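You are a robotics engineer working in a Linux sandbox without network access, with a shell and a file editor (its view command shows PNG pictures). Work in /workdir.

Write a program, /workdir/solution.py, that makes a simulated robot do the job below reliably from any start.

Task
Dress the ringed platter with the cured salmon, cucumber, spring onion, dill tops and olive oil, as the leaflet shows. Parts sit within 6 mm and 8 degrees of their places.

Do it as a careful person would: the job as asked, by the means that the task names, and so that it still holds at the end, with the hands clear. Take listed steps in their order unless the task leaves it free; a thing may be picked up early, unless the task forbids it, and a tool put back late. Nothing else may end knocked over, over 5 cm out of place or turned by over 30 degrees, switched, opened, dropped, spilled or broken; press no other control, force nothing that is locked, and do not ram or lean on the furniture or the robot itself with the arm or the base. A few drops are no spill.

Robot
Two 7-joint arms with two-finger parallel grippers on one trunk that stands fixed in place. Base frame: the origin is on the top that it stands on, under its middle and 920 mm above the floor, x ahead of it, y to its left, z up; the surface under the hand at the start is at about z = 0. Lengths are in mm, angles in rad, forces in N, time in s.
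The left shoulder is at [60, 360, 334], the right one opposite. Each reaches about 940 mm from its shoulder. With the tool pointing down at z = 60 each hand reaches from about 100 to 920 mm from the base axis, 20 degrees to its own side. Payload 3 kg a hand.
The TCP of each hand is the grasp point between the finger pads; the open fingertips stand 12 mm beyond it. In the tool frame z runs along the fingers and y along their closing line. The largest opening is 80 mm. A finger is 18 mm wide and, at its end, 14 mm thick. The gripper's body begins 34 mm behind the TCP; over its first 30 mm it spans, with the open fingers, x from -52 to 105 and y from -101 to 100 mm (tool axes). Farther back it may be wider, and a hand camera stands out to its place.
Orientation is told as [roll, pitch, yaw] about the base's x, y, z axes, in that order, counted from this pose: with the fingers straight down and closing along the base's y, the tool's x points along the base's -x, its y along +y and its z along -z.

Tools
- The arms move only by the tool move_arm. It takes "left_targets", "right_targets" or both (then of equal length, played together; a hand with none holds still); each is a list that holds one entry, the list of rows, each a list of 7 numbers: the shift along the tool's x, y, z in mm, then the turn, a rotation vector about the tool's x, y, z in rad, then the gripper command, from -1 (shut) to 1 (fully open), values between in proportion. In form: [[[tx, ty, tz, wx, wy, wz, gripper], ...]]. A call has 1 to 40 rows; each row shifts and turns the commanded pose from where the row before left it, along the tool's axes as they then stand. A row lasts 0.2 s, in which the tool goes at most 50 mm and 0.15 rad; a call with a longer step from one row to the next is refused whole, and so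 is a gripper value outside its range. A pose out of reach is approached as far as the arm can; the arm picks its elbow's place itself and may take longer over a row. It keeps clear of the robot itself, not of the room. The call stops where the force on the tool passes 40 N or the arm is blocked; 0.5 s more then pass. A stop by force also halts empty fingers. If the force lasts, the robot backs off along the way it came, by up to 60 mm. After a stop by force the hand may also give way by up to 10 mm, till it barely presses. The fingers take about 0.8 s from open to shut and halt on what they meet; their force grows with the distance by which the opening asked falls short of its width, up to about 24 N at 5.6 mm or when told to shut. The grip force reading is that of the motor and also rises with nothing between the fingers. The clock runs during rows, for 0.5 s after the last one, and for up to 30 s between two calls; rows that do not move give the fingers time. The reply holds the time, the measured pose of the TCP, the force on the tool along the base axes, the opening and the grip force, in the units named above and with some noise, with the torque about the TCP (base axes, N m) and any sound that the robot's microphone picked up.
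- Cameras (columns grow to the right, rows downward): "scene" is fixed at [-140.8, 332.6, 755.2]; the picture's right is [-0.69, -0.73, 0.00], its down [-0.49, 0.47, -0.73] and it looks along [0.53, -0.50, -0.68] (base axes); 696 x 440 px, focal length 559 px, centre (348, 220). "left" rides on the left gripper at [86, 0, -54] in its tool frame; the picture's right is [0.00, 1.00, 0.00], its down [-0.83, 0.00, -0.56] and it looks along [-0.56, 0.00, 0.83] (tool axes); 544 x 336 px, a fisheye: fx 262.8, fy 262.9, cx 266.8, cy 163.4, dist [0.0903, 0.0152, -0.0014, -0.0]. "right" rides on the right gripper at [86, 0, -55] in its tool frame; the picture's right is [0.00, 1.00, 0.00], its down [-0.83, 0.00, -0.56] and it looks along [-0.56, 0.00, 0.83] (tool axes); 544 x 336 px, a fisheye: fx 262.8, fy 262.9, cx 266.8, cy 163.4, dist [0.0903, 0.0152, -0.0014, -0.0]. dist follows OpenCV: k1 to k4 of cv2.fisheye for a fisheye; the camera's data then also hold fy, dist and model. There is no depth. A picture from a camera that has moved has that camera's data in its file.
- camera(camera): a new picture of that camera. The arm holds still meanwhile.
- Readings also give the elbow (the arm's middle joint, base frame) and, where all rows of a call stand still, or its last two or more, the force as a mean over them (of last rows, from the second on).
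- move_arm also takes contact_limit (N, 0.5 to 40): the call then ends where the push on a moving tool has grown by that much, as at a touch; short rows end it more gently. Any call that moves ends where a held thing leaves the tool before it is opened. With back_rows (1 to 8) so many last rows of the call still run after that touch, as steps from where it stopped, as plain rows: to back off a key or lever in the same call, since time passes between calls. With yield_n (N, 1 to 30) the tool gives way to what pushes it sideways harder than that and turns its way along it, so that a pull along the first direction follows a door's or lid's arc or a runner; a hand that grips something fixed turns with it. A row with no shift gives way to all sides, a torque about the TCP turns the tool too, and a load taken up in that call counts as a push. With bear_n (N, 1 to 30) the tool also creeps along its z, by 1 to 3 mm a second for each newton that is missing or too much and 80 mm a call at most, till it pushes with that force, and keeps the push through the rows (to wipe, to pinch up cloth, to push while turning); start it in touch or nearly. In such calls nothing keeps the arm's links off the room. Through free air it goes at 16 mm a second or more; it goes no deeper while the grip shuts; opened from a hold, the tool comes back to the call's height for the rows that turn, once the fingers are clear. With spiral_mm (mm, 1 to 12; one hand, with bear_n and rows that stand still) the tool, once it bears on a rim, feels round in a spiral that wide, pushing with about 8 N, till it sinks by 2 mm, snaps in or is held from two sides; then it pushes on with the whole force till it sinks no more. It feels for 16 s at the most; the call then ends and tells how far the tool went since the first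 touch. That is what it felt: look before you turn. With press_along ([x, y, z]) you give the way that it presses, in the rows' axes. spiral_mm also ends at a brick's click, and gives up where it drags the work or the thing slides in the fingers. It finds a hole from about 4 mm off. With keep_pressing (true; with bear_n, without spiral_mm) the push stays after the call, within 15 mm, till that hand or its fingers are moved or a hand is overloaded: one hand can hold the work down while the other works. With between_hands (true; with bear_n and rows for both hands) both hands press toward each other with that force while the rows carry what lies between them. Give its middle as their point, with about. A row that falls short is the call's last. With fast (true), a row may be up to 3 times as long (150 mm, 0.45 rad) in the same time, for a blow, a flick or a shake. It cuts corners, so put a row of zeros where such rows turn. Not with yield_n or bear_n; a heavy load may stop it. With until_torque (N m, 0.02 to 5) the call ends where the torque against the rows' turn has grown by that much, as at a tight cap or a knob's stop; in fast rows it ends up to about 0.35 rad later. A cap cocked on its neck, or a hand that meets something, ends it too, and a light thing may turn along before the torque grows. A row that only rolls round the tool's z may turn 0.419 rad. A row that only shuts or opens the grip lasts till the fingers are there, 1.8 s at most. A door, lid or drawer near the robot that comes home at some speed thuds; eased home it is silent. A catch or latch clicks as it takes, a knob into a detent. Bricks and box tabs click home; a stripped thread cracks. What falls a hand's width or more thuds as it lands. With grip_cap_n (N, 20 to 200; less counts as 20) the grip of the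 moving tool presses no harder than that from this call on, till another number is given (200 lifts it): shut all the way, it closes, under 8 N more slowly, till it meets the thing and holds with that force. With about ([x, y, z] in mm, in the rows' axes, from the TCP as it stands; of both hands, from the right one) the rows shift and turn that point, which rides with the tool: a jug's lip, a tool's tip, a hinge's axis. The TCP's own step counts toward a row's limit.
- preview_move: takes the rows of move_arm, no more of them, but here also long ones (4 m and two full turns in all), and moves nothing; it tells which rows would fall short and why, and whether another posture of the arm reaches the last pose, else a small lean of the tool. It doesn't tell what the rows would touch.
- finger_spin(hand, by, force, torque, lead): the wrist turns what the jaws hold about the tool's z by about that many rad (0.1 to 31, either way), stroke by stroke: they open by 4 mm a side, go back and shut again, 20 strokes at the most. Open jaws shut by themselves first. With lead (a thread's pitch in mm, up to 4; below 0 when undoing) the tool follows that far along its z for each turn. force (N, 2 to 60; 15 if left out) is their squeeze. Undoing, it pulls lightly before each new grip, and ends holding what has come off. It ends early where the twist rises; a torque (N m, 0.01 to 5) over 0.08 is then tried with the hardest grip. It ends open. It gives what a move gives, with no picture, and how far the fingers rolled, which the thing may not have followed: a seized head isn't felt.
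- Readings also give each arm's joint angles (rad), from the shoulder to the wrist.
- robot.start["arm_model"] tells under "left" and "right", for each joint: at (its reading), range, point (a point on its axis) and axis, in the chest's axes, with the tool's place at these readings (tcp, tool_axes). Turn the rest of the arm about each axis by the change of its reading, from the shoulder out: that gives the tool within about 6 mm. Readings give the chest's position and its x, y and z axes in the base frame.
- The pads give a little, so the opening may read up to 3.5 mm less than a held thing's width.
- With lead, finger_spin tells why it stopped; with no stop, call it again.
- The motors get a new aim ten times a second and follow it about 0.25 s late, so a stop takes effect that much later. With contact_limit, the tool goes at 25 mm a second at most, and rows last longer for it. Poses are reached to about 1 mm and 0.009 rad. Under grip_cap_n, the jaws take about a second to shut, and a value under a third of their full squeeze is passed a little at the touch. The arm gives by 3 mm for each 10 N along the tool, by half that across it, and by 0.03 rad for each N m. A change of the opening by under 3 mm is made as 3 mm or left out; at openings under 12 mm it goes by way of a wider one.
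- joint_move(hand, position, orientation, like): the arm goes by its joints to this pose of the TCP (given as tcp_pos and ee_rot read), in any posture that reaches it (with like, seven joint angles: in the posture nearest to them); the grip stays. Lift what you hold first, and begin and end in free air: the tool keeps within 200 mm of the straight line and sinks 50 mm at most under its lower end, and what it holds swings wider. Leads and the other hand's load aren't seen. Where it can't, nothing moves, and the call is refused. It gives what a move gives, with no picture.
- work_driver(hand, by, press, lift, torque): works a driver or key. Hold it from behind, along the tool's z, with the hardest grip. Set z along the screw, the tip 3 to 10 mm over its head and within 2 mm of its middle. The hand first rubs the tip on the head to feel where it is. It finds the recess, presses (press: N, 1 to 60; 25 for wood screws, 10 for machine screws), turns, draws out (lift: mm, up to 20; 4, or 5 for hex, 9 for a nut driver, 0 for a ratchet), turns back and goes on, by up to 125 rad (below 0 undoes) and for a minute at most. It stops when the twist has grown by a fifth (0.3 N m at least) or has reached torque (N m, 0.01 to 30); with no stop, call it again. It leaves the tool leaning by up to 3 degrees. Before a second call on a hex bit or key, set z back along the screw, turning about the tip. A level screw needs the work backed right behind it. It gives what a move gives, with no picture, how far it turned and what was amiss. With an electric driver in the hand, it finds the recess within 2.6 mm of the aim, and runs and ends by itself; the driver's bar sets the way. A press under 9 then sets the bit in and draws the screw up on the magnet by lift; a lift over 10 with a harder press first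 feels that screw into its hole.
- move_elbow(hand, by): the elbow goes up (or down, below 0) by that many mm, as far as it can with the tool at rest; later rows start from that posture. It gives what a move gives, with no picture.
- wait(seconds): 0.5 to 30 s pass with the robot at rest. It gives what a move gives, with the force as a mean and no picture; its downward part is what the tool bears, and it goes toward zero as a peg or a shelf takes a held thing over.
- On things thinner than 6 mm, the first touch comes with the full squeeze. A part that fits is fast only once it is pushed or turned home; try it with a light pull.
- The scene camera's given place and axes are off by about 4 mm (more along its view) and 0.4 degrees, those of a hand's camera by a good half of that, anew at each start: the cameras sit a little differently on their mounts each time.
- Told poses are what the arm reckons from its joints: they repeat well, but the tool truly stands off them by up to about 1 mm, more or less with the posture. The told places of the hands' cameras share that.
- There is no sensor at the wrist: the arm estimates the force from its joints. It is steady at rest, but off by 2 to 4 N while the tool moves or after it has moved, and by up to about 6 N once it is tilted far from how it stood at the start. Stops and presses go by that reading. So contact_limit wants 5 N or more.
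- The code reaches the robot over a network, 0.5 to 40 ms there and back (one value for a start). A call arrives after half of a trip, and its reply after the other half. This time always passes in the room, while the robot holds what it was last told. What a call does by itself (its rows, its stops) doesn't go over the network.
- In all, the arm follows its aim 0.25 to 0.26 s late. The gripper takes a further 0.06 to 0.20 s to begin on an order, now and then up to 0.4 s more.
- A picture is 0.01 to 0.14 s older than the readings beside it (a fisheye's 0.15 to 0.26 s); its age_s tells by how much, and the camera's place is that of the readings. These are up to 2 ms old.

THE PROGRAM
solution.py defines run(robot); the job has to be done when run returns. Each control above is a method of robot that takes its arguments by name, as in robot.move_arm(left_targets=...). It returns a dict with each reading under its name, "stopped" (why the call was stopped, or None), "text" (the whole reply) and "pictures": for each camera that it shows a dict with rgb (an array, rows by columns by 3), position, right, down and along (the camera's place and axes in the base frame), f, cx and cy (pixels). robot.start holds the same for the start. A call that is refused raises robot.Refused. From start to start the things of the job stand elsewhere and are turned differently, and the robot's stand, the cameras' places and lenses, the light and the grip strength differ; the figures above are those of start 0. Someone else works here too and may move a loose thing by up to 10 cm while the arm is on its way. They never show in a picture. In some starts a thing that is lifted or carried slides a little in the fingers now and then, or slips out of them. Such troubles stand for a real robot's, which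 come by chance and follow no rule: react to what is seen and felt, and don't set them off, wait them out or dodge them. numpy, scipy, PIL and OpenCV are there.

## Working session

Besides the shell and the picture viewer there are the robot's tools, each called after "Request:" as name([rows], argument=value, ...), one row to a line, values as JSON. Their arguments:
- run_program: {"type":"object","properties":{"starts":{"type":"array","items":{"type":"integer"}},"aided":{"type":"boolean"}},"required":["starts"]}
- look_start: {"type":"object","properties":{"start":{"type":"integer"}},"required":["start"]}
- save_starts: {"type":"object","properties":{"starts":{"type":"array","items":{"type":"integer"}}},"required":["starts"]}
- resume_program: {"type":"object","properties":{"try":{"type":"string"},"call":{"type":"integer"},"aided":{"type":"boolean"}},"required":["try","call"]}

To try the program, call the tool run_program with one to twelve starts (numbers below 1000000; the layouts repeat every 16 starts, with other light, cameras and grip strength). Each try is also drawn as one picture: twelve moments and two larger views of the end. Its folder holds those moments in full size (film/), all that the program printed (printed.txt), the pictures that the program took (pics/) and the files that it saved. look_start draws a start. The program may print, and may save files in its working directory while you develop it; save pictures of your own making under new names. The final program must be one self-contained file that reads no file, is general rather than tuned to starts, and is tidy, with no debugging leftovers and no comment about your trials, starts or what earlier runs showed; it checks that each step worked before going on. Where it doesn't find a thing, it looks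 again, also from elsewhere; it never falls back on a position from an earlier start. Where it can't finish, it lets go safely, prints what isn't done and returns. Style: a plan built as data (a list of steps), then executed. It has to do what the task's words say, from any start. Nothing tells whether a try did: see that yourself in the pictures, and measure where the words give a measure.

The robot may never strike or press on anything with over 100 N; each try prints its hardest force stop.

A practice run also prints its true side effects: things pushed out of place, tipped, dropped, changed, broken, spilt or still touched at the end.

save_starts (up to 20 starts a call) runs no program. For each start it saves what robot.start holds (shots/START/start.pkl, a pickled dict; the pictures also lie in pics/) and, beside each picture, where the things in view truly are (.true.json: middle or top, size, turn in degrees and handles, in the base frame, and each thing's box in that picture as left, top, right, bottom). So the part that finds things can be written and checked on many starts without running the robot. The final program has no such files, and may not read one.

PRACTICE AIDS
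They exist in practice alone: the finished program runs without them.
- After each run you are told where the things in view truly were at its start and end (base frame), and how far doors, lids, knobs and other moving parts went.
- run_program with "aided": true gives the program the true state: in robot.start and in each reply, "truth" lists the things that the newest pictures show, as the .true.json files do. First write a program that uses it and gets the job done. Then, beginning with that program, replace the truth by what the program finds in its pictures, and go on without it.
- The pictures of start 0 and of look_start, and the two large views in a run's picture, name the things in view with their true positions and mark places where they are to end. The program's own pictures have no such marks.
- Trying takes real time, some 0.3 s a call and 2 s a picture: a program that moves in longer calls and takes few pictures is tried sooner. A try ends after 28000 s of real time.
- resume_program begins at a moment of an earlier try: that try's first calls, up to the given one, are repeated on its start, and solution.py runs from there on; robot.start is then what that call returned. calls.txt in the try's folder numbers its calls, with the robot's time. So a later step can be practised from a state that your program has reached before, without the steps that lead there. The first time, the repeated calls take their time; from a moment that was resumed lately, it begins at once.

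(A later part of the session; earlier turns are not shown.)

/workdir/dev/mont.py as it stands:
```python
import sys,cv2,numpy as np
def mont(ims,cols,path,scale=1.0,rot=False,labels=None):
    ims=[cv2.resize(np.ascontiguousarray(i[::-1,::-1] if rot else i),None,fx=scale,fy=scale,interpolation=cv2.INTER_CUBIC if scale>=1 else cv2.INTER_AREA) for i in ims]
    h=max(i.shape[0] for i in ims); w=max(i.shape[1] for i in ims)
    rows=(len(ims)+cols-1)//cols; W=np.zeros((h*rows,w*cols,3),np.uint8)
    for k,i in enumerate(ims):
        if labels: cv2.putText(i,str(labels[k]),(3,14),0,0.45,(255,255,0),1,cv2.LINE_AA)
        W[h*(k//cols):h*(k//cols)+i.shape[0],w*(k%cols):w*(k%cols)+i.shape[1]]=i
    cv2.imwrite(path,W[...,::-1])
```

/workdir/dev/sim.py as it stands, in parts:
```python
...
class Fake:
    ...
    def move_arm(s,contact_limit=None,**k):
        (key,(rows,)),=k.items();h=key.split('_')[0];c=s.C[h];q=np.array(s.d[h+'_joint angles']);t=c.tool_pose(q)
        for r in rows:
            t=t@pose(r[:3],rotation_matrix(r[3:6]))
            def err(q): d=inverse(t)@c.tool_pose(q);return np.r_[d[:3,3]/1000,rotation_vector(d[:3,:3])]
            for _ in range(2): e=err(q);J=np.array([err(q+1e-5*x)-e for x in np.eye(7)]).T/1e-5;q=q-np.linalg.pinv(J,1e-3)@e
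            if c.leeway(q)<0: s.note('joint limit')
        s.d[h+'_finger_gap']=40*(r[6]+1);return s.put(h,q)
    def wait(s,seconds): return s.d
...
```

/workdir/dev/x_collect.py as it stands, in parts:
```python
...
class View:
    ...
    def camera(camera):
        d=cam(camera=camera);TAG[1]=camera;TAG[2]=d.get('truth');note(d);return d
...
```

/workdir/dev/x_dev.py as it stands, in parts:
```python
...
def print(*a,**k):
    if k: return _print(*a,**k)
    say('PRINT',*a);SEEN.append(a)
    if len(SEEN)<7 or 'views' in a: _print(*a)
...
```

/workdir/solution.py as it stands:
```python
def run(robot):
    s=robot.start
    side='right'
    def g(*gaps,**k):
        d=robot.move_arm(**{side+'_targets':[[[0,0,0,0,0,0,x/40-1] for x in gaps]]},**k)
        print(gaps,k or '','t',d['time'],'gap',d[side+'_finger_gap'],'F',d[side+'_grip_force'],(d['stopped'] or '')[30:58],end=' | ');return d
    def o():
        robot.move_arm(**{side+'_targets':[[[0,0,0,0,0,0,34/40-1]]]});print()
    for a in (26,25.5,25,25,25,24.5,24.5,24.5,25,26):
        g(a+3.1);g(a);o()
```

```bash
cd /workdir/dev; cat src/80_lookout.py x_dev.py rl.py; sed -n '/^def fit_rim/,/^def best_rect/p' src/50_counter.py
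```

```text
# ---------------------------------------------------------------- keeping track of the counter

SURVEY_HEIGHT, SWEEP_HEIGHT = 440.0, 290.0
# Where to look for the platter: ahead of the robot first, then farther to the sides.
SURVEY_SPOTS = [[(480, -400), (340, -280), (480, -130), (340, 20)],
                [(480, 150), (340, 280), (340, -560)]]
# Where to look for the parts, counted from the platter.
SWEEP_SPOTS = [(130, -280), (-70, -330), (-40, -200), (130, -100), (-80, -10), (130, 80),
               (-100, 170), (170, 260), (-60, 330), (200, 370)]


class Lookout:
    """Maps the counter with the hand cameras and keeps the map up to date."""

    def __init__(self, arms, scene):
        self.arms, self.scene = arms, scene
        self.sweeps = 0

    def survey(self):
        arm, scene, views = self.arms[0], self.scene, []
        arm.take_the_floor()
        for spots in SURVEY_SPOTS:
            views += self.views_down([(x, y, SURVEY_HEIGHT) for x, y in spots], 90 * DEG)
            if self.find_platter(views):
                break
        else:
            raise Setback("the ringed platter is not to be seen")
        self.sweep(views)
        scene.unknown = 0.0

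    def views_down(self, eyes, bearing):
        """Pictures straight down from as many of the places as a hand can reach."""
        views = []
        for eye in eyes:
            for arm in self.arms:
                with suppress(Setback):
                    arm.take_the_floor()
                    views.append(arm.look_down(np.array(eye, float), bearing))
                    break
        return views

    def find_platter(self, views):
        """Enter the platter and the leaflet in the scene, and tell whether they were found."""
        scene = self.scene
        for middle, _ in sorted(find_discs(views), key=lambda disc: abs(disc[1] - PLATTER_RADIUS)):
            for arm in self.arms:
                arm.lens.white = platter_white(views, middle)
            leaflet = find_leaflet(views, middle)
            if leaflet is not None:
                scene.platter, scene.leaflet, scene.unknown = pose(middle), leaflet, DILL.height
                if self.calibrate(views):
                    return True
        return False

    def calibrate(self, survey):
        """Calibrate both cameras on the disc taken for the platter; tell whether it has rings."""
        scene, views = self.scene, list(survey)
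        for arm in self.arms[::-1]:
            arm.take_the_floor()
            own = []
            for distance, slant in ((270, 15), (200, 35), (200, 35), (220, 30)):
                target = scene.platter[:3, 3] + PLATTER_RIM * UP
                with suppress(Setback):
                    own.append(arm.look_at(target, distance, slant * DEG, own[1:]))
            views += own
        lenses = [arm.lens for arm in self.arms if any(view.lens is arm.lens for view in views)]
        middle, scene.platter_radius = fit_rim(views, scene.platter[:3, 3], lenses)
        for lens in lenses:
            lens.white = platter_white([view for view in views if view.lens is lens], middle)
        for view in views:
            view.masks.clear()
        clearness, bearing = ring_pattern(views[len(survey):], middle)
        scene.platter = pose(middle, turn(UP, bearing))
        return clearness > 0.04

    def sweep(self, earlier=()):
        """Look over the whole counter, from other places each time, and map it anew."""
        scene = self.scene
        middle = scene.platter[:3, 3] + 30 * min(self.sweeps, 1) * heading(2.4 * self.sweeps)
        self.sweeps += 1
        views = self.views_down([middle + (x, y, SWEEP_HEIGHT) for x, y in SWEEP_SPOTS], 0)
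        views += earlier
        scene.rack = find_rack(views, scene)
        map_surfaces(views, scene)
        self.review(views, (90, middle[1] - 370), (760, middle[1] + 440))

    def review(self, views, low, high):
        """Between two corners, forget the loose parts that are gone and enter the new ones."""
        scene = self.scene
        for part in scene.loose_parts():
            inside = (part.middle[:2] > low).all() and (part.middle[:2] < high).all()
            if inside and is_gone(part, best_views(views, part.middle), scene):
                scene.parts.remove(part)
        find_parts(views, scene, low, high)

    def views_of(self, point, distance, slant, sides):
        """A picture of the point for each entry of `sides`, which lists the sides to prefer."""
        views = []
        right, left = self.arms
        far = norm(point - right.chain.shoulder) > norm(point - left.chain.shoulder) + 130
        for toward in sides:
            for arm in (left, right) if far else (right, left):
                with suppress(Setback):
                    arm.take_the_floor()
                    views.append(arm.look_at(point, distance, slant, views, toward))
                    break
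        if len(views) < 2:
            raise Setback("no camera gets a look at a place")
        return views

    def search_round(self, point):
        views = self.views_of(point * [1, 1, 0], 240, 28 * DEG, [()] * 4)
        self.review(views, point[:2] - 150, point[:2] + 150)

    def inspect(self, part):
        """Look closely at where the part was; return the part that is there now, or None."""
        scene, middle = self.scene, part.middle
        views = self.views_of(middle, 175, 32 * DEG, [()] * 3)
        scene.parts.remove(part)
        self.review(views, middle[:2] - 125, middle[:2] + 125)
        found = min(scene.loose_parts(), key=lambda other: norm(other.middle - middle), default=None)
        if found is None or norm(found.middle - middle) > 20:
            if is_gone(part, views, scene) or not measure(part, views, scene):
                return None
            scene.parts.append(found := part)
        found.inspected, found.failures = True, part.failures
        if found.kind is SALMON and found.tilt > 60 * DEG:
            views = self.views_of(middle, 150, 55 * DEG, [[found.axis], [-found.axis]])
            turned = flat_end_down(found, views)
            found.foot, found.axis = turned.foot, turned.axis
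        return found

    def inspect_lookalikes(self, kind):
        for part in self.scene.loose_parts():
            alike = (part.kind.colour, part.kind.slender) == (kind.colour, kind.slender)
            if alike and not part.inspected and part in self.scene.parts:
                self.inspect(part)
            if self.scene.loose_parts(kind):
                return

    def find(self, kind, near):
        """A loose part of the kind, freshly measured."""
        searches = [self.sweep, lambda: self.inspect_lookalikes(kind)]
        for _ in range(10):
            loose = self.scene.loose_parts(kind)
            if loose:
                part = self.inspect(min(loose, key=lambda p: (p.failures, norm(p.middle - near))))
                if part and part.kind is kind:
                    return part
            elif searches:
                searches.pop(0)()
        raise Setback(f"no {kind.name} is to be seen")
# ---- development wrapper
import pickle,time,sys,copy,traceback
np.set_printoptions(precision=1,suppress=True,linewidth=200)
LOG=[];TR=[[]];CLOCK=[0];OUT=open('dev.txt','w')
def say(*a): print(f'{CLOCK[0]:6.0f} v{len(LOG)}',*a,file=OUT,flush=True)
def pp(p): return f'{p.kind.name[-4:]} {p.middle} t{p.tilt/DEG:.0f}' if p else 'None'
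def near(p):
    T=[t for t in TR[0] if t['name'][-4:]==p.kind.name[-4:]]
    if not T: return ''
    t=min(T,key=lambda t:norm(p.middle-t['centre']));return f"| err {p.middle-t['centre']} T{t['tilt']}"
def raw(p): return p and (p.kind.name,p.foot,p.axis,p.step and PLAN.index(p.step))
def hook(cls,name,after=None,before=None):
    f=getattr(cls,name) if cls else globals()[name]
    def g(*a,**k):
        b=before and before(*a,**k)
        try: r=f(*a,**k)
        except Setback as e: say('  setback in',name,e);raise
        after and after(r,*a,**k);return r
    setattr(cls,name,g) if cls else globals().__setitem__(name,g)
_run=run;_print=print;SEEN=[]
def print(*a,**k):
    if k: return _print(*a,**k)
    say('PRINT',*a);SEEN.append(a)
    if len(SEEN)<7 or 'views' in a: _print(*a)
def run(robot):
    t0=time.time();C=[]
    for n in ('camera','move_arm','joint_move','wait'):
        def w(f=getattr(robot,n),n=n,**k):
            d=f(**k);CLOCK[0]=d.get('time',CLOCK[0])
            if n=='camera': TR[0]=d.get('truth') or []
            if d.get('stopped'): say('  STOP',n,d['stopped'])
            return d
        setattr(robot,n,w)
    hook(Cook,'__init__',lambda r,s,rb:C.append(s))
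    def view(r,s,picture,lens,tool,gap,bodies):
        arm=[a for a in C[0].arms if a.lens is lens][0];sc=C[0].scene
        tag=[f.name for f in traceback.extract_stack() if f.name not in('g','view','look','look_at','<listcomp>')][-3:]
        LOG.append(dict(picture=dict(picture,rgb=cv2.imencode('.png',picture['rgb'])[1]),tool=tool,gap=gap,bodies=bodies.astype(np.float32),tag=tag,side=arm.side,truth=TR[0],time=CLOCK[0],
            parts=[raw(p) for p in sc.parts],arms={a.side:dict(tool=a.tool,q=a.q,gap=a.gap,load=raw(a.load),opening=a.opening) for a in C[0].arms},step=STEP[0]))
    STEP=[None];hook(View,'__init__',view)
    def st(s,step): STEP[0]=PLAN.index(step);s.is_done(step) or say('==',describe(step))
    hook(Cook,'carry_out',before=st)
    hook(Lookout,'sweep',lambda r,s,*a:say('sweep',len(s.scene.parts),[pp(p) for p in s.scene.loose_parts()]))
    hook(Lookout,'inspect',lambda r,s,p:say('inspect',pp(r),r and near(r),'n',len(s.scene.parts)))
    hook(Lookout,'search_round',lambda r,s,p:say('search',p,len(s.scene.parts),pp(s.scene.parts[-1])))
    def desc(g,arms,p,seat):
        t=g.approach.tool;l=p.moved(inverse(t));h=carried(inverse(p.frame),t[None,:3,3])[0]
        say(f"plan {g.arm.side} {type(g.goal).__name__}{getattr(g.goal,'standing','')} cost {g.cost:.1f} lean {angle_between(t[:3,2],-UP)/DEG*np.sign(t[2,0]):.0f} axis {np.degrees(np.arctan2(l.axis[0],-l.axis[2])):.0f} h {h[2]:.0f} off {norm(h[:2]):.0f} w {g.holds.width}")
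    hook(None,'plan_grasp',desc)
    hook(Arm,'squeeze',lambda r,s,*a:say('squeeze ask %.1f gap'%s.asked_gap,s.gap,'F',s.grip_force))
    hook(Arm,'lower',lambda r,s,t,*a,**k:say('lower',(s.tool-t)[:3,3],'F',s.grip_force))
    hook(Arm,'travel');hook(Arm,'travel_to_any');hook(Cook,'take');hook(Cook,'deliver')
    def ft(r,guess,views,scene,doubt,but=()):
        who=traceback.extract_stack()[-3].name
        if who in('take','line_up','verify'): say(' fit',who,'moved',r[0].middle-guess.middle,'%.0f deg a%.2f'%(angle_between(r[0].axis,guess.axis)/DEG,r[1]),pp(r[0]),near(r[0]),*([a.error for a in C[0].arms] if who!='take' else []))
    hook(None,'fit',ft)
    EXTRA(locals())
    try: _run(robot)
    except Exception: say(traceback.format_exc());print(traceback.format_exc()[-600:])
    finally:
        sc=dict(vars(C[0].scene));sc['parts']=[raw(p) for p in sc['parts']]
        pickle.dump((LOG,sc,{a.side:(a.lens.correction,a.lens.white) for a in C[0].arms}),open('log.pkl','wb'));print(len(LOG),'views',round(time.time()-t0),'s');OUT.close()
def EXTRA(env): pass
"load the log of a dev run"
import pickle,glob,numpy as np,cv2,lib
from lib import *
from data import crop,overlay,compare
from mont import mont
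np.set_printoptions(precision=1,suppress=True,linewidth=200)
KINDS={k.name:k for k in (OIL,CUP,CURL,SALMON,ONION,DILL)}
def cooked(r): return r and Part(KINDS[r[0]],r[1],r[2],None if r[3] is None else PLAN[r[3]])
def pp(p): return f'{p.kind.name[-4:]} {p.middle} t{p.tilt/DEG:.0f}' if p else 'None'
class Run:
    def __init__(s,name):
        s.dir=sorted(glob.glob(f'/workdir/runs/*{name}' if '_' in str(name) else f'/workdir/runs/*_start{name}'))[-1]
        s.L,s.sc,s.cal=pickle.load(open(s.dir+'/log.pkl','rb'));s.lens={}
    def view(s,k):
        e=s.L[k];p=dict(e['picture'],rgb=cv2.imdecode(e['picture']['rgb'],1))
        if e['side'] not in s.lens:
            l=s.lens[e['side']]=Lens(p);l.correction,l.white=s.cal[e['side']]
        return View(p,s.lens[e['side']],e['tool'],e['gap'],e['bodies'])
    def scene(s,k=None):
        d=dict(s.sc);d['parts']=[cooked(r) for r in (d['parts'] if k is None else s.L[k]['parts'])]
        return Scene(**{k:v for k,v in d.items() if k in Scene.__dataclass_fields__})
    def where(s,tag): return [k for k,e in enumerate(s.L) if tag in e['tag']]
    def truth(s,k,p):
        T=[t for t in s.L[k]['truth'] if t['name'][-4:]==p.kind.name[-4:] and norm(p.middle-t['centre'])<30]
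        return min(T,key=lambda t:norm(p.middle-t['centre'])) if T else None
def fit_rim(views, middle, lenses=()):
    """Middle and radius of a pale disc. The `lenses` are calibrated on its rim as well."""
    def residuals(values, edges):
        for k, lens in enumerate(lenses):
            offset = values[3 + 6 * k:9 + 6 * k]
            lens.correction = pose(2.0 * offset[:3], rotation_matrix(0.25 * DEG * offset[3:]))
        misses = [((view.project([*values[:2], PLATTER_RIM] + values[2] * outward) - edge)
                   * normals).sum(-1) for view, (outward, edge, normals) in zip(views, edges)]
        known = [0.5 * len(lenses) * (values[2] - PLATTER_RADIUS)] * 40
        return np.concatenate(misses + [known, values[3:]])

    values = np.r_[middle[:2], PLATTER_RADIUS, np.zeros(6 * len(lenses))]
    for reach in (14, 7, 4):
        edges = [rim_edges(view, np.r_[values[:2], 0], values[2], reach) for view in views]
        if sum(len(edge[0]) for edge in edges) < 60:
            raise Setback("the rim of the platter does not show")
        values = least_squares(residuals, values, args=(edges,), loss="soft_l1").x
    return np.r_[values[:2], 0], values[2]


def register(view, scene):
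    """Shift a view so that it shows the platter's rim where it is known to be.

    Returns the shift, which is how far the hand truly stands off, or None if the rim is not there.
    """
    middle, total = scene.platter[:3, 3], np.zeros(3)
    for reach in (5, 3):
        outward, edge, normals = rim_edges(view, middle - total, scene.platter_radius, reach)
        points = middle + PLATTER_RIM * UP + scene.platter_radius * outward
        clear = ~scene.hides(points, view.eye)

        def misses(shift):
            across = ((view.project(points - shift) - edge) * normals).sum(-1)
            return np.r_[across[clear], shift]

        found = least_squares(misses, total, loss="cauchy", f_scale=0.7)
        if (np.abs(found.fun) < 1).sum() < 18:
            return None
        total = found.x
    view.told = shifted(view.told, total)
    return total


def platter_white(views, middle):
    points = middle + circle(np.array([10, 55, 68, 80])[:, None, None], PLATTER_FLOOR, 36)
    colours = [sample(view.rgb, view.project(points))[view.shows(points)] for view in views]
    return np.median(np.vstack(colours), 0)


def best_rectangle(evidence, middle):
```

```bash
cd /workdir; for f in 003_start0 004_start0 005_start7 006_start10; do echo == $f; grep -i -E "grip|gap" runs/$f/printed.txt | cut -c1-110 | head -14; done
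```

```text
== 003_start0
left t 2.5 to [450. 400. 350.] err [-0.2  0.1 -0.8] [-0.002 -0.002 -0.002] F [-1.0, 0.1, -0.2] gap 80.0 0.0 No
left_finger_gap: 80.0
left_grip_force: 0.0
right_finger_gap: 80.0
right_grip_force: 0.1
right t 3.8 to [ 536.8 -240.   276. ] err [-0.1  0.  -0.1] [-0.004  0.005 -0.   ] F [-1.2, -0.1, 0.3] gap 80.0
right t 5.5 to [ 683.4 -380.   256. ] err [ 0.4 -1.1 -0. ] [0.003 0.001 0.001] F [-0.9, 1.5, 0.7] gap 80.0 0.0
right t 6.4 to [ 683.4 -290.   256. ] err [ 0.1 -0.6  0.5] [ 0.    -0.001  0.   ] F [-0.4, 0.8, -0.5] gap 80.0
right t 7.5 to [ 683.4 -190.   256. ] err [ 0.3 -0.3 -0.8] [-0.    -0.001 -0.002] F [-2.1, -0.3, 0.4] gap 80.0
right t 8.4 to [ 683.4 -100.   256. ] err [ 0.4 -0.3 -0.3] [ 0.    -0.001  0.   ] F [-0.7, 0.1, 0.4] gap 80.0 
right t 9.3 to [ 650.2 -100.   193.4] err [ 0.2 -0.1  0.8] [ 0.004 -0.004  0.001] F [-0.4, 0.0, 1.0] gap 80.0 
right t 10.2 to [ 650.2 -190.   193.4] err [-0.4 -0.2 -0.2] [ 0.005 -0.003  0.004] F [-0.8, 0.8, 0.8] gap 80.0
right t 11.3 to [ 650.2 -290.   193.4] err [-0.1 -0.5 -0.1] [ 0.005 -0.003  0.004] F [-1.9, 0.5, 0.3] gap 80.0
right t 12.5 to [ 606.  -340.   132.7] err [-0.2  0.2  0.2] [ 0.004 -0.003  0.003] F [-0.4, 1.2, 1.0] gap 80.0
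== 004_start0
left t 2.1 to [450. 300. 300.] err [-0.2  0.2 -0.3] [-0.002 -0.002 -0.   ] F [-2.1, 0.6, 0.3] gap 80.0 0.0 Non
right t 3.6 to [ 400. -360.  150.] err [-0.7  0.5  0. ] [0. 0. 0.] F [0.0, 0.5, 1.5] gap 80.0 0.0 None []
right t 5.8 to [ 350. -600.  300.] err [-0.4  0.1  0. ] [-0.003 -0.    -0.002] F [0.5, 2.3, 0.3] gap 80.0 0.0 
right t 7.6 to [ 150. -730.  350.] err [-0.4  0.1  0.1] [-0.004 -0.001  0.004] F [-0.6, 1.4, 0.0] gap 80.0 0.0
left_finger_gap: 80.0
left_grip_force: 0.1
right_finger_gap: 80.0
right_grip_force: 0.0
left t 10.9 to [ 400. -100.  200.] err [0.3 0.4 0. ] [-0.004 -0.    -0.001] F [-0.1, 0.6, -1.5] gap 80.0 0.0 N
== 005_start7
left t 2.5 to [450. 400. 350.] err [ 0.6 -0.8  0.2] [0.    0.001 0.   ] F [-1.4, 1.3, 0.1] gap 79.9 0.2 None [
right t 4.4 to [ 418.6 -357.1  130. ] err [-0.4  0.5 -0.1] [ 0.002 -0.002 -0.003] F [0.3, 0.5, -0.8] gap 65.1 
right t 6.1 to [ 418.6 -357.1   20. ] err [ 0.1 -0.1 13.5] [ 0.002  0.003 -0.004] F [-1.0, 1.3, -1.3] gap 65.1
right t 7.1 to [ 418.7 -357.2   33.5] err [0. 0. 0.] [-0.002  0.     0.   ] F [-1.1, 1.1, -1.3] gap 51.0 0.0 N
right t 8.3 to [ 418.7 -357.2   33.5] err [0. 0. 0.] [-0.002  0.     0.   ] F [-1.0, 1.2, -1.2] gap 48.1 0.1 N
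right t 9.2 to [ 418.7 -357.2   33.5] err [0. 0. 0.] [-0.002  0.     0.   ] F [-1.1, 1.2, -1.2] gap 47.5 20.0 
right t 10.0 to [ 418.7 -357.2   33.5] err [0. 0. 0.] [-0.002  0.     0.   ] F [-1.0, 1.4, -1.1] gap 47.5 20.4
right t 11.1 to [ 418.6 -357.1  130. ] err [-0.2 -0.1  0.7] [0. 0. 0.] F [-1.2, 1.3, -0.3] gap 47.5 20.2 None 
right t 12.9 to [ 350. -120.  130.] err [-0.4  0.2 -0.2] [-0.003  0.002  0.002] F [0.1, -0.6, -0.3] gap 47.5 1
right t 13.8 to [ 350. -120.   54.] err [0.2 0.2 0.1] [-0.003 -0.     0.003] F [-0.8, 0.6, -1.2] gap 47.5 20.3
right t 15.6 to [ 350. -120.   18.] err [-0.4 -0.1 24.1] [-0.003 -0.     0.003] F [0.4, 0.2, -0.6] gap 47.5 19
right t 16.8 to [ 349.6 -120.1   42.1] err [ 0.1  0.  -0.1] [0. 0. 0.] F [0.4, 0.2, -0.4] gap 59.4 0.0 None []
right t 17.7 to [ 350. -120.  130.] err [ 0.  -0.6 -0.1] [0.001 0.    0.   ] F [0.3, 1.6, -1.7] gap 59.4 0.0 N
right t 20.7 to [212.  95. 130.] err [0.4 0.6 0.1] [-0.    -0.007 -0.001] F [-0.9, -2.0, -1.1] gap 62.4 0.0 No
== 006_start10
at [ 500.1 -214.9  130. ] ask 40 gap 40.0 Fg 0.1 [0.1, -1.6, 0.1] 
at [ 500.2 -214.9   28. ] ask 25 gap 26.0 Fg 4.3 [1.3, -1.0, 0.8] 
at [ 499.9 -215.2  129.9] ask 25 gap 26.0 Fg 2.7 [0.2, -0.6, 0.1] 
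at [ 499.8 -115.2  130.6] ask 25 gap 26.0 Fg 3.3 [1.8, 0.4, 1.1] 
at [ 500.4 -215.2  130.5] ask 25 gap 25.8 Fg 3.6 [0.0, -1.2, 0.5] 
at [ 500.5 -214.7  130.2] ask 25 gap 25.8 Fg 3.5 [-0.4, -0.9, 1.1] 
at [ 500.2 -214.9   28.8] ask 40 gap 39.8 Fg 0.1 [-0.3, -0.1, 1.3] 
at [ 490.3 -288.8  130. ] ask 40 gap 39.8 Fg 0.1 [-0.4, -0.6, 1.2] 
at [ 490.1 -287.7   28. ] ask 23 gap 24.5 Fg 6.2 [1.4, -0.2, 2.0] 
at [ 489.9 -287.5  130.3] ask 23 gap 24.5 Fg 6.1 [0.1, -1.5, 0.7] 
at [ 489.9 -187.4  130.9] ask 23 gap 24.5 Fg 6.0 [1.1, 0.5, 0.5] 
at [ 490.  -287.8  129.9] ask 23 gap 24.5 Fg 6.2 [1.4, -1.2, -0.2] 
at [ 490.1 -287.7  129.9] ask 23 gap 24.5 Fg 6.2 [0.1, 0.2, 1.5] 
at [ 490.4 -287.8   28.5] ask 40 gap 40.5 Fg 0.0 [1.0, -1.5, 2.1] 
```

```bash
cd /workdir; ls runs/006_start10 runs/007_start0 | head -30; cat dev/base.py; sed -n 15,200p runs/006_start10/printed.txt | cut -c1-100 | awk 'NR%2==0' | head -40; cut -c1-100 runs/007_start0/printed.txt | head -40
```

```text
runs/006_start10:
calls.txt
film
film.png
log.pkl
pics
printed.txt
solution.py

runs/007_start0:
cal.pkl
calls.txt
film
film.png
pics
printed.txt
solution.py
import numpy as np, cv2, pickle
from scipy.spatial.transform import Rotation as Rot
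R0=np.diag([-1.,1.,-1.])
def rpy(r=0,p=0,y=0): return Rot.from_euler('xyz',[r,p,y]).as_matrix()@R0
LOG=[]
class Arm:
    def __init__(s,robot,side):
        s.r=robot; s.side=side; s.g=1.0; s.take(robot.start); s.p=s.mp.copy(); s.R=s.mR.copy()
        s.g=robot.start[side+'_finger_gap']/40-1
    def take(s,d):
        s.last=d; s.mp=np.array(d[s.side+'_tcp_pos']); s.mR=rpy(*d[s.side+'_ee_rot'])
    def go(s,p=None,R=None,gap=None,step=45,n=None,hold=0,**kw):
        p=s.p if p is None else np.array(p,float); R=s.R if R is None else R
        if gap is not None: s.g=gap/40-1
        rv=Rot.from_matrix(s.R.T@R).as_rotvec()
        n=n or int(max(1,np.ceil(np.linalg.norm(p-s.p)/step),np.ceil(np.linalg.norm(rv)/0.14)))
        rows=[];Rc=s.R
        for i in range(n):
            rows.append([*map(float,Rc.T@(p-s.p)/n),*map(float,rv/n),float(np.clip(s.g,-1,1))]); Rc=Rc@Rot.from_rotvec(rv/n).as_matrix()
        rows+=[[0,0,0,0,0,0,rows[-1][6]]]*hold
        d=s.r.move_arm(**{s.side+'_targets':[rows]},**kw); s.take(d); s.p=p; s.R=R
        if gap is not None or d['stopped'] or kw: print('at',s.mp,'ask',gap,'gap',d[s.side+'_finger_gap'],'Fg',d[s.side+'_grip_force'],d[s.side+'_ft_force'],(d['stopped'] or '')[:90])
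        if d['stopped']: s.p=s.mp.copy(); s.R=s.mR.copy()
        return d
    def snap(s,tag='',cam=None):
        d=s.r.camera(camera=cam or s.side); LOG.append((tag,d,s.mp.copy(),s.mR.copy())); return d
def dump(): pickle.dump(LOG,open('log.pkl','wb'))
def tr(d,name,near):
    T=[t for t in d['truth'] if name in t['name']]
    if T:
        t=min(T,key=lambda t:np.linalg.norm(np.array(t['centre'])-near)); print('   TRUTH',t['name'],t['centre'],t['yaw'],t['tilt'],t['foot_top_z'],t['size']); return t
at [ 490.1 -287.7   28. ] ask 23 gap 24.5 Fg 6.2 [1.4, -0.2, 2.0] 
   TRUTH salmon roll [490.0, -288.0, 118.0] -10.0 0 [103.0, 133.0] [29.0, 28.0, 30.0]
at [ 490.  -287.8  129.9] ask 23 gap 24.5 Fg 6.2 [1.4, -1.2, -0.2] 
   TRUTH salmon roll [490.0, -288.0, 117.0] -10.0 0 [102.0, 132.0] [29.0, 28.0, 30.0]
   TRUTH salmon roll [490.0, -288.0, 15.0] -10.0 0 [0.0, 30.0] [29.0, 28.0, 30.0]
at [ 353.7 -317.   130.1] ask 40 gap 40.5 Fg 0.1 [0.9, -0.1, 1.1] 
at [ 354.  -316.5   36.2] ask 21 gap 23.0 Fg 9.4 [-0.3, -1.5, 0.9] 
   TRUTH salmon roll [354.0, -317.0, 116.0] 175.0 0 [101.0, 131.0] [29.0, 28.0, 30.0]
at [ 354.2 -317.   130.3] ask 21 gap 23.0 Fg 10.4 [0.8, -0.1, 1.0] 
   TRUTH salmon roll [354.0, -316.0, 117.0] 175.0 0 [102.0, 132.0] [29.0, 28.0, 30.0]
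   TRUTH salmon roll [355.0, -316.0, 23.0] 175.0 0 [8.0, 38.0] [29.0, 28.0, 30.0]
at [630.8 149.4 129.9] ask 40 gap 40.0 Fg 0.0 [-2.2, 1.4, 1.4] 
at [631.1 149.5  13.2] ask 14 gap 14.0 Fg 0.0 [-1.4, -0.5, 1.6] 
at [631.1 149.5  13.2] ask 4 gap 4.0 Fg 0.0 [-1.3, -0.5, 1.7] 
at [631.2 150.3 130.6] ask 4 gap 4.0 Fg 0.1 [-1.6, 0.3, -0.2] 
at [631.  249.2 180.7] ask 4 gap 4.0 Fg 0.1 [-2.6, -0.5, 0.5] 
at [630.9 150.7 129.9] ask 4 gap 4.0 Fg 0.1 [-1.1, 0.4, -0.3] 
at [631.4 150.6  22.4] ask None gap 4.0 Fg 0.1 [-1.7, 1.0, 1.7] stopped in row 5 (left hand): the fo
   TRUTH dill top [622.0, 145.0, 6.0] -66.0 78 [-22.0, 34.0] [30.0, 32.0, 72.0]
at [412.7 132.7 129.9] ask 40 gap 40.0 Fg 0.0 [-0.6, 0.2, 0.4] 
at [412.3 132.8  13.5] ask 14 gap 14.0 Fg 0.1 [-1.6, -0.5, 1.0] 
at [412.3 132.8  13.5] ask 2.5 gap 3.2 Fg 3.9 [-1.5, -0.4, 1.1] 
at [413.1 132.8 130.3] ask 2.5 gap 3.2 Fg 4.6 [-2.1, -0.6, -0.7] 
at [412.9 233.  180.2] ask 2.5 gap 3.2 Fg 4.6 [-2.8, 0.2, -0.2] 
at [412.5 132.5 129.6] ask 2.5 gap 3.2 Fg 4.2 [-0.7, 0.8, 0.3] 
at [412.4 132.8  15.1] ask 40 gap 40.2 Fg 0.0 [-2.4, 0.0, -0.2] 
== dill
   TRUTH dill top [403.0, 64.0, 6.0] -83.0 78 [-22.0, 34.0] [30.0, 32.0, 72.0]
   TRUTH dill top [403.0, 64.0, 6.0] -83.0 78 [-22.0, 34.0] [30.0, 32.0, 72.0]
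   TRUTH dill top [404.0, 64.0, 6.0] -83.0 78 [-22.0, 34.0] [30.0, 32.0, 72.0]
   TRUTH dill top [403.0, 64.0, 120.0] -82.0 78 [93.0, 148.0] [30.0, 32.0, 72.0]
   TRUTH dill top [395.0, 160.0, 159.0] -115.0 43 [119.0, 200.0] [30.0, 32.0, 72.0]
   TRUTH dill top [404.0, 64.0, 121.0] -83.0 78 [93.0, 149.0] [30.0, 32.0, 72.0]
   TRUTH dill top [403.0, 64.0, 6.0] -82.0 78 [-22.0, 34.0] [30.0, 32.0, 72.0]
1.0999999999999943
0.9000000000000057
1.299999999999983
0.700000000000017
0.6999999999999886
1.1999999999999886
left dq 1.04 qerr 0.015 perr [ 0.4 -0.7  0.1] fk [ 0.1  0.  -0. ] dt 3.2 real 1.8 None []
right dq 1.45 qerr 0.070 perr [-0.5 -0.3 -0.2] fk [ 0.1 -0.2 -0.2] dt 2.6 real 1.6 None []
right dq 1.75 qerr 0.080 perr [ 0.3  0.5 -0. ] fk [-0.2 -0.4  0.2] dt 3.3 real 1.8 None []
right dq 3.92 qerr 0.046 perr [ 0.3 -0.2 -0.3] fk [-0.6 -0.1 -0.1] dt 6.1 real 3.4 None []
right dq 2.12 qerr 0.096 perr [0.1 0.1 0.1] fk [-0.4 -0.3  0.1] dt 3.6 real 2.0 None []
right dq 1.57 qerr 0.093 perr [-0.  -0.3  0.1] fk [ 0.  -0.1  0.3] dt 2.9 real 1.7 None []
right dq 0.33 qerr 0.092 perr [ 0.3  0.4 -0.1] fk [ 0.1 -0.3 -0.2] dt 1.3 real 0.7 None []
right dq 2.11 qerr 0.010 perr [-0.4  0.2  0.2] fk [-0.8  0.2 -0.2] dt 4.1 real 2.4 None []
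right dq 3.40 qerr 0.054 perr [0.  0.3 0. ] fk [-0.5  0.7 -0. ] dt 5.3 real 3.2 None []
right dq 3.05 qerr 0.059 perr [-0.4 -0.4 -0.2] fk [ 0.5 -0.   0.5] dt 4.9 real 3.0 None []
right dq 2.69 qerr 0.103 perr [ 0.1 -0.2 -0.2] fk [ 0.  -0.1 -0.1] dt 5.0 real 3.1 None []
REF right [-2.37 -1.28  1.42  2.88  1.    1.79  0.15] [-0.88 -0.24  1.65  2.77  2.67 -0.42 -2.46] it
right dq 2.69 qerr 0.026 perr [-0.8  0.3  0. ] fk [ 0.   0.2 -0.2] dt 4.7 real 2.8 None []
right dq 1.91 qerr 0.124 perr [-0.7  0.2  0. ] fk [0.1 0.1 0. ] dt 3.3 real 1.8 None []
right dq 1.02 qerr 0.073 perr [0.2 0.5 0.3] fk [-0.3  0.1  0.1] dt 2.5 real 1.6 None []
right dq 1.12 qerr 0.101 perr [-0.  -0.6 -0.3] fk [-0.4 -0.1  0.1] dt 2.6 real 1.6 None []
right dq 0.96 qerr 0.042 perr [-0.1 -0.1  0.6] fk [ 0.5  0.5 -0.4] dt 2.1 real 1.1 None []
right dq 2.34 qerr 0.014 perr [0.  0.1 0. ] fk [-0.3 -0.5 -0.5] dt 4.5 real 2.7 None []
right dq 0.45 qerr 0.007 perr [ 0.3  0.3 -0.4] fk [-0.1  0.3 -0.1] dt 1.5 real 1.0 None []
right dq 1.40 qerr 0.024 perr [-0.2  0.4  0.5] fk [ 0.5 -0.  -0.2] dt 2.9 real 1.9 None []
left dq 1.39 qerr 0.105 perr [ 0.6  1.  -0.1] fk [-0.6 -0.6  0.1] dt 3.7 real 2.3 None []
left dq 3.39 qerr 0.046 perr [0.2 0.5 0.3] fk [ 0.1  0.  -0.5] dt 5.2 real 3.3 None []
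left dq 1.07 qerr 0.006 perr [-0.   0.2  0.1] fk [-0.5 -0.1 -0.5] dt 3.0 real 1.8 None []
left dq 1.01 qerr 0.012 perr [0.1 0.2 0. ] fk [0.4 0.1 0.2] dt 2.2 real 1.3 None []
left dq 2.02 qerr 0.021 perr [ 0.  -0.7  0.5] fk [-0.5 -0.   0.2] dt 3.6 real 2.2 None []
left dq 1.86 qerr 0.025 perr [-0.1  0.1 -0.6] fk [ 0.6 -0.2 -0. ] dt 3.3 real 2.0 None []
left dq 1.56 qerr 0.030 perr [ 0.2 -0.1 -0.2] fk [0.7 0.4 0. ] dt 2.9 real 1.7 None []
left dq 1.64 qerr 0.024 perr [0.  0.3 0.2] fk [ 0.1  0.4 -0.2] dt 3.0 real 1.8 None []
left dq 1.23 qerr 0.025 perr [ 0.1 -0.1  0.2] fk [-0.3 -0.   0.2] dt 2.4 real 1.4 None []
left dq 1.04 qerr 0.054 perr [-0.7 -0.7 -0.7] fk [ 0.1 -0.1  0.1] dt 2.5 real 1.5 None []
left dq 2.58 qerr 0.027 perr [ 0.1 -0.4  0.1] fk [-0.2  0.2 -0.8] dt 4.2 real 2.5 None []
left dq 1.09 qerr 0.025 perr [-0.1 -0.2 -0.4] fk [-0.2  0.1  0. ] dt 2.3 real 1.3 None []
left dq 1.00 qerr 0.011 perr [-0.4 -0.1 -0.2] fk [-0.6  0.7 -0.6] dt 2.2 real 1.3 None []
```

```bash
cd /workdir; sed -n 32,90p runs/006_start10/solution.py | cut -c1-220; sed -n 63,90p runs/006_start10/printed.txt | cut -c1-110
```

```text
def run(robot):
    L=Arm(robot,'left'); A=Arm(robot,'right')
    for xy,z,asks in (((500,-215),28,(25,)),((490,-288),28,(23,)),((354,-317),36,(21,))):
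        print('== salmon')
        A.go([*xy,130],rpy(),gap=40); tr(A.snap(),'salmon',A.p)
        A.go([*xy,z],step=25)
        for g in asks: A.go(gap=g)
        A.go([*xy,130],gap=g); tr(A.snap(),'salmon',A.p)
        A.go([xy[0],xy[1]+100,130],rpy(0,.6,0),gap=g);A.go([*xy,130],rpy(),gap=g); robot.wait(seconds=10); A.go(gap=g); tr(A.snap(),'salmon',A.p)
        A.go([*xy,z+.5],step=25); A.go(gap=40); A.go([*xy,70]); tr(A.snap(),'salmon',A.p); A.go([*xy,130])
    A.go([400,-400,250])
    for c,yaw,s,z,asks in (((624,143),-67,26,13.5,(14,4)),((418,125),13,26,13.5,(14,2.5)),((403,64),-83,58,16,(33,30,27,24,21,18,15))):
        print('== dill')
        a=np.radians(yaw-69); xy=np.array(c)+(s-36)*np.array([np.cos(a),np.sin(a)]); a=(a+np.pi/2)%np.pi-np.pi/2
        L.go([*xy,130],rpy(0,0,a),gap=40); tr(L.snap(),'dill',L.p)
        L.go([*xy,z],step=25); L.snap()
        for g in asks:
            d=L.go(gap=g); tr(L.snap(),'dill',L.p)
            if d['left_grip_force']>1.2: break
        L.go([*xy,130],gap=g); tr(L.snap(),'dill',L.p)
        L.go([xy[0],xy[1]+100,180],rpy(0,.6,a),gap=g);tr(L.snap(),'dill',L.p);L.go([*xy,130],rpy(0,0,a),gap=g); robot.wait(seconds=10); tr(L.snap(),'dill',L.p)
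        L.go([*xy,z+2],step=25); L.go(gap=40); L.go([*xy,60]); tr(L.snap(),'dill',L.p); L.go([*xy,130])
    for g in (20,11,8,7,6,5,4,3,0): t=L.last['time']; L.go(gap=g); print(L.last['time']-t)
    dump()
   TRUTH dill top [414.0, 228.0, 169.0] 67.0 112 [136.0, 202.0] [30.0, 32.0, 72.0]
at [412.5 132.5 129.6] ask 2.5 gap 3.2 Fg 4.2 [-0.7, 0.8, 0.3] 
   TRUTH dill top [418.0, 123.0, 123.0] 14.0 78 [95.0, 151.0] [30.0, 32.0, 72.0]
at [412.4 132.8  15.1] ask 40 gap 40.2 Fg 0.0 [-2.4, 0.0, -0.2] 
   TRUTH dill top [417.0, 123.0, 6.0] 14.0 78 [-22.0, 34.0] [30.0, 32.0, 72.0]
== dill
at [384.1  53.3 130.3] ask 40 gap 40.2 Fg 0.2 [-1.3, 0.4, 0.6] 
   TRUTH dill top [403.0, 64.0, 6.0] -83.0 78 [-22.0, 34.0] [30.0, 32.0, 72.0]
at [383.6  53.4  15.9] ask 33 gap 33.2 Fg 0.0 [-2.1, -0.2, 1.0] 
   TRUTH dill top [403.0, 64.0, 6.0] -83.0 78 [-22.0, 34.0] [30.0, 32.0, 72.0]
at [383.6  53.4  15.9] ask 30 gap 29.8 Fg 7.1 [-2.0, -0.1, 1.2] 
   TRUTH dill top [404.0, 64.0, 6.0] -83.0 78 [-22.0, 34.0] [30.0, 32.0, 72.0]
at [383.4  53.1 129.8] ask 30 gap 29.8 Fg 6.6 [-2.8, -1.0, -0.1] 
   TRUTH dill top [403.0, 64.0, 120.0] -82.0 78 [93.0, 148.0] [30.0, 32.0, 72.0]
at [383.1 153.4 180.2] ask 30 gap 29.8 Fg 6.3 [-1.9, -0.9, -0.2] 
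   TRUTH dill top [395.0, 160.0, 159.0] -115.0 43 [119.0, 200.0] [30.0, 32.0, 72.0]
at [383.7  52.8 130. ] ask 30 gap 29.8 Fg 6.8 [-0.8, 1.1, 1.2] 
   TRUTH dill top [404.0, 64.0, 121.0] -83.0 78 [93.0, 149.0] [30.0, 32.0, 72.0]
at [383.4  53.1  18.1] ask 40 gap 39.8 Fg 0.0 [-2.1, -0.8, 0.5] 
   TRUTH dill top [403.0, 64.0, 6.0] -82.0 78 [-22.0, 34.0] [30.0, 32.0, 72.0]
at [383.6  52.8 130. ] ask 20 gap 19.8 Fg 0.0 [-1.1, 0.6, -0.9] 
1.0999999999999943
at [383.6  52.8 129.9] ask 11 gap 10.8 Fg 0.1 [-1.0, 0.5, -0.9] 
0.9000000000000057
at [383.6  52.8 129.9] ask 8 gap 7.8 Fg 0.1 [-1.0, 0.6, -1.0] 
1.299999999999983
at [383.6  52.8 129.9] ask 7 gap 7.8 Fg 0.1 [-1.1, 0.4, -0.9] 
0.700000000000017
```

```bash
cd /workdir; for s in 1 3 5; do echo == $s; grep -E "squeeze|STOP|==|plan" runs/012_start$s/dev.txt | cut -c1-100 | sed 's/stopped in row//; s/the held thing left the tool.*/LEFT/' | grep -v "==" | head -34; done
```

```text
== 1
   131 v25 plan right Seat cost 0.0 lean 6 axis 6 h 22 off 0 w 48.0
   141 v26 squeeze ask 45.7 gap 48.5 F 18.3
   165 v34   STOP move_arm  3 (right hand): the force on the tool changed by as much a
== 3
   131 v25 plan right Seat cost 0.9 lean 6 axis 6 h 22 off 0 w 48.0
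   141 v26 squeeze ask 45.7 gap 47.9 F 19.5
   157 v30   STOP move_arm  2 (right hand): the force on the tool changed by as much a
   178 v35 plan right Seat cost 0.1 lean 0 axis -0 h 21 off 0 w 46.0
   194 v36   STOP move_arm  2 (right hand): LEFT
   194 v36 squeeze ask 44.1 gap 42.0 F 30.8
   232 v45 plan right Seat cost 0.0 lean -0 axis 0 h 21 off 0 w 46.0
   248 v46 squeeze ask 44.1 gap 44.8 F 8.1
   264 v50   STOP move_arm  3 (right hand): the force on the tool changed by as much a
   294 v55 plan right Seat cost 0.0 lean -0 axis -0 h 21 off 0 w 46.0
   316 v56   STOP move_arm  2 (right hand): LEFT
   316 v56 squeeze ask 44.3 gap 42.7 F 32.9
   338 v60   STOP move_arm  3 (right hand): the force on the tool changed by as much a
   360 v65 plan right Seat cost 1.3 lean 12 axis 12 h 23 off 0 w 44.5
   371 v66   STOP move_arm  1 (right hand): LEFT
   371 v66 squeeze ask 43.6 gap 41.6 F 31.9
   389 v70   STOP move_arm  3 (right hand): the force on the tool changed by as much a
   416 v75 plan right Seat cost 1.2 lean -14 axis 6 h 23 off 0 w 44.5
   435 v76   STOP move_arm  10 (right hand): the force on the tool changed by as much 
   457 v79 plan right Seat cost 0.6 lean 12 axis 12 h 23 off 0 w 44.5
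   476 v80   STOP move_arm  1 (right hand): LEFT
   476 v80 squeeze ask 43.6 gap 41.6 F 31.6
   496 v84   STOP move_arm  3 (right hand): the force on the tool changed by as much a
   527 v89 plan right Seat cost 1.3 lean 20 axis 0 h 23 off 0 w 44.5
   546 v90   STOP move_arm  10 (right hand): the force on the tool changed by as much 
   565 v93 plan right Seat cost 1.9 lean 19 axis -0 h 23 off 0 w 44.5
   587 v94 squeeze ask 42.0 gap 42.7 F 4.5
   605 v98   STOP move_arm  3 (right hand): the force on the tool changed by as much a
   628 v103 plan right Seat cost 2.3 lean 0 axis 0 h 31 off 0 w 27.5
   643 v104   STOP move_arm  2 (right hand): LEFT
   644 v104   STOP move_arm  2 (right hand): LEFT
   644 v104 squeeze ask 21.0 gap 20.6 F 4.9
   666 v110   STOP move_arm  5 (right hand): the force on the tool changed by as much 
   678 v110   STOP move_arm  5 (right hand): the force on the tool changed by as much 
== 5
   132 v25 plan right Seat cost 0.4 lean -6 axis -6 h 22 off 0 w 48.0
   147 v26 squeeze ask 45.7 gap 47.9 F 18.4
```

```bash
cd /workdir; cat > solution.py <<'EOF'
def run(robot):
    side='right'
    def g(rows,**k):
        d=robot.move_arm(**{side+'_targets':[[[0,0,dz,0,0,0,x/40-1] for dz,x in rows]]},**k)
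        print(d[side+'_finger_gap'],d[side+'_grip_force'],'LEFT' if d['stopped'] else '',end=' | ');return d
    def o(x=36):
        robot.move_arm(**{side+'_targets':[[[0,0,0,0,0,0,x/40-1]]]})
    def w():
        d=robot.wait(seconds=1.5);print('w',d['right_finger_gap'],d['right_grip_force'],end=' || ')
    a=25
    for name,rows,k in (('moving',[(-.3,a),(.3,a)],{}),('moving6',[(-.3,a),(.3,a)]*3,{}),
                        ('ramp',[(.05*(-1)**i,x) for i,x in enumerate([33,31,30,29,28,27.5,27,26.5,26,25.5,25,25])],{}),
                        ('cap',[(0,a)],dict(grip_cap_n=20))):
        print(name,end=': ')
        for i in range(4):
            g(rows,**k);w();o()
        print()
EOF
```

```text
(no output)
```

Request:
resume_program(try="012_start3", call=457)

```text
start 3: the program ran to its end; ended at 713 s after 48 calls; force stops 0; side effects: none; picture: runs/016_start3/film.png
truly, at the start (base frame, mm): ringed platter middle [346.0, -125.0, 7.0], turned -90.0 degrees; cucumber cup middle [424.0, 61.0, 13.0], turned 153.0 degrees; salmon roll middle [481.0, -317.0, 15.0], turned -171.0 degrees; dill top middle [588.0, 167.0, 6.0], turned -166.0 degrees; cucumber ribbon curl middle [432.0, 153.0, 14.0], turned -95.0 degrees; spring onion brush middle [495.0, 138.0, 37.0], turned -90.0 degrees; cucumber cup middle [212.0, 95.0, 21.0], turned -65.0 degrees; salmon roll middle [235.0, -407.0, 23.0], turned 20.0 degrees; dill top middle [359.0, 98.0, 6.0], turned -152.0 degrees; cucumber ribbon curl middle [313.0, 158.0, 19.0], turned -178.0 degrees; spring onion brush middle [495.0, 74.0, 37.0], turned -90.0 degrees; cucumber cup middle [212.0, 31.0, 21.0], turned -40.0 degrees; salmon roll middle [316.0, -367.0, 23.0], turned -130.0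 degrees; dill top middle [356.0, 30.0, 6.0], turned -147.0 degrees; cucumber ribbon curl middle [175.0, -90.0, 14.0], turned -85.0 degrees; spring onion brush middle [495.0, 10.0, 37.0], turned -90.0 degrees
truly, at the end (base frame, mm): ringed platter middle [346.0, -125.0, 7.0], turned -90.0 degrees; cucumber cup middle [413.0, -124.0, 22.0], turned 171.0 degrees; salmon roll middle [482.0, -319.0, 15.0], turned -167.0 degrees; dill top middle [588.0, 167.0, 6.0], turned -166.0 degrees; cucumber ribbon curl middle [278.0, -126.0, 23.0], turned -176.0 degrees; spring onion brush middle [495.0, 138.0, 37.0], turned -90.0 degrees; cucumber cup middle [313.0, -185.0, 22.0], turned 53.0 degrees; salmon roll middle [235.0, -407.0, 23.0], turned 20.0 degrees; dill top middle [359.0, 98.0, 6.0], turned -152.0 degrees; cucumber ribbon curl middle [380.0, -184.0, 23.0], turned 167.0 degrees; spring onion brush middle [495.0, 74.0, 37.0], turned -90.0 degrees; cucumber cup middle [312.0, -66.0, 22.0], turned -94.0 degrees; salmon roll middle [316.0, -367.0, 23.0], turned -130.0 degrees; dill top middle [356.0, 30.0, 6.0], turned -147.0 degrees; cucumber ribbon curl middle [381.0, -66.0, 23.0], turned -139.0 degrees; spring onion brush middle [495.0, 10.0, 37.0], turned -90.0 degrees
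moving: 24.1 3.9 LEFT | w 24.1 4.0 || 24.1 3.8 LEFT | w 24.1 3.7 || 24.5 3.4 LEFT | w 24.5 4.0 || 25.2 2.3  | w 25.2 2.4 || 
moving6: 24.1 3.9 LEFT | w 24.1 3.6 || 24.1 4.0 LEFT | w 24.1 3.7 || 24.5 3.0 LEFT | w 24.5 3.5 || 25.2 1.9  | w 25.2 2.7 || 
ramp: 24.8 2.3 LEFT | w 24.8 3.0 || 24.8 3.0  | w 24.8 2.5 || 24.8 2.8  | w 24.8 3.5 || 25.2 2.3  | w 25.2 2.9 || 
cap: 24.1 4.4  | w 24.1 4.4 || 25.2 0.0  | w 25.2 0.1 || 26.2 0.1  | w 26.2 0.1 || 26.2 0.1  | w 26.2 0.0 ||
```

```bash
cd /workdir; grep -E " v(7[5-9]|8[0]|89|9[0-4]) " runs/012_start3/dev.txt | cut -c1-210; grep -n -E " v2[5-9] " runs/012_start5/dev.txt | cut -c1-160 | head -12
```

```text
   416 v75 inspect curl [313.3 158.8  20.7] t19 | err [0.3 0.8 1.7] T18 n 16
   416 v75 plan right Seat cost 1.2 lean -14 axis 6 h 23 off 0 w 44.5
   429 v76  fit take moved [ 0.4 -0.2 -0. ] 0 deg a0.75 curl [313.7 158.6  20.7] t19 | err [0.7 0.6 1.7] T18
   435 v76   STOP move_arm stopped in row 10 (right hand): the force on the tool changed by as much as was asked; the commanded pose now lies on the row's line, as far along as the tool got
   435 v76 lower [ 0.1  2.3 11.8] F 0.1
   436 v76   setback in take the fingers met something on their way to the cucumber curl
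   436 v76 PRINT the cucumber curl on ring 4: the fingers met something on their way to the cucumber curl
   457 v79 inspect curl [431.1 153.7  13.5] t0 | err [-0.9  0.7 -0.5] T0 n 16
   457 v79 plan right Seat cost 0.6 lean 12 axis 12 h 23 off 0 w 44.5
   470 v80  fit take moved [-0.4  0.9 -0. ] 0 deg a0.91 curl [430.8 154.6  13.5] t0 | err [-1.2  1.6 -0.5] T0
   475 v80 lower [-0.2  0.  -0. ] F 0.1
   476 v80   STOP move_arm stopped in row 1 (right hand): the held thing left the tool; the commanded pose is now the measured one
   476 v80 squeeze ask 43.6 gap 41.6 F 31.6
   527 v89 inspect curl [313.4 159.1  21. ] t20 | err [0.4 1.1 2. ] T18 n 16
   527 v89 plan right Seat cost 1.3 lean 20 axis 0 h 23 off 0 w 44.5
   540 v90  fit take moved [-1.9 -1.1  0. ] 0 deg a0.86 curl [311.5 158.   21. ] t20 | err [-1.5 -0.   2. ] T18
   546 v90   STOP move_arm stopped in row 10 (right hand): the force on the tool changed by as much as was asked; the commanded pose now lies on the row's line, as far along as the tool got
   546 v90 lower [ 1.1  2.9 10.8] F 0.4
   548 v90   setback in take the fingers met something on their way to the cucumber curl
   548 v90 PRINT the cucumber curl on ring 6: the fingers met something on their way to the cucumber curl
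   565 v93 inspect curl [313.3 158.9  20.7] t19 | err [0.3 0.9 1.7] T18 n 16
   565 v93 plan right Seat cost 1.9 lean 19 axis -0 h 23 off 0 w 44.5
   579 v94  fit take moved [-0.2 -1.8 -0. ] 0 deg a0.85 curl [313.1 157.2  20.7] t19 | err [ 0.1 -0.8  1.7] T18
   584 v94 lower [0.5 0.4 0.2] F 0.0
   587 v94 squeeze ask 42.0 gap 42.7 F 4.5
3:   132 v25 inspect dish [ 304.7 -310.5   21.5] t0  n 16
4:   132 v25 plan right Seat cost 0.4 lean -6 axis -6 h 22 off 0 w 48.0
5:   140 v26  fit take moved [ 0.  -0.1 -0. ] 0 deg a0.63 dish [ 304.7 -310.5   21.5] t0 
6:   146 v26 lower [ 0.4 -0.4  0.7] F 0.1
7:   147 v26 squeeze ask 45.7 gap 47.9 F 18.4
8:   149 v26   setback in travel no clear way for the right arm
9:   149 v26   setback in deliver no clear way for the right arm
10:   149 v26 PRINT the olive oil dish on the middle ring: no clear way for the right arm
11:   149 v26   setback in travel no clear way for the right arm
12:   149 v26   setback in deliver no clear way for the right arm
13:   149 v26 PRINT the olive oil dish on the middle ring: no clear way for the right arm
14:   149 v26   setback in travel no clear way for the right arm
```

```bash
cd /workdir; awk '$2>428 && $2<438' runs/012_start3/calls.txt; cat > solution.py <<'EOF'
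import numpy as np
def run(robot):
    s=robot.start;print(s['right_tcp_pos'],s['right_ee_rot'],s['right_ft_force'],s['right_finger_gap'],s['stopped'])
    d=robot.wait(seconds=1);print(d['right_ft_force'])
    robot.camera(camera='right')
    for i in range(4):
        d=robot.move_arm(right_targets=[[[0,0,3,0,0,0,54.5/40-1]]],contact_limit=9)
        d=robot.wait(seconds=.5);print(d['right_tcp_pos'],d['right_ft_force'],d['right_moment'])
    robot.camera(camera='right')
EOF
```

```text
313 428.6 s wait
314 428.6 s camera
315 430.6 s move_arm
316 431.5 s move_arm
317 432.2 s move_arm
318 434.7 s move_arm
319 435.4 s move_arm
320 436.5 s move_arm
```

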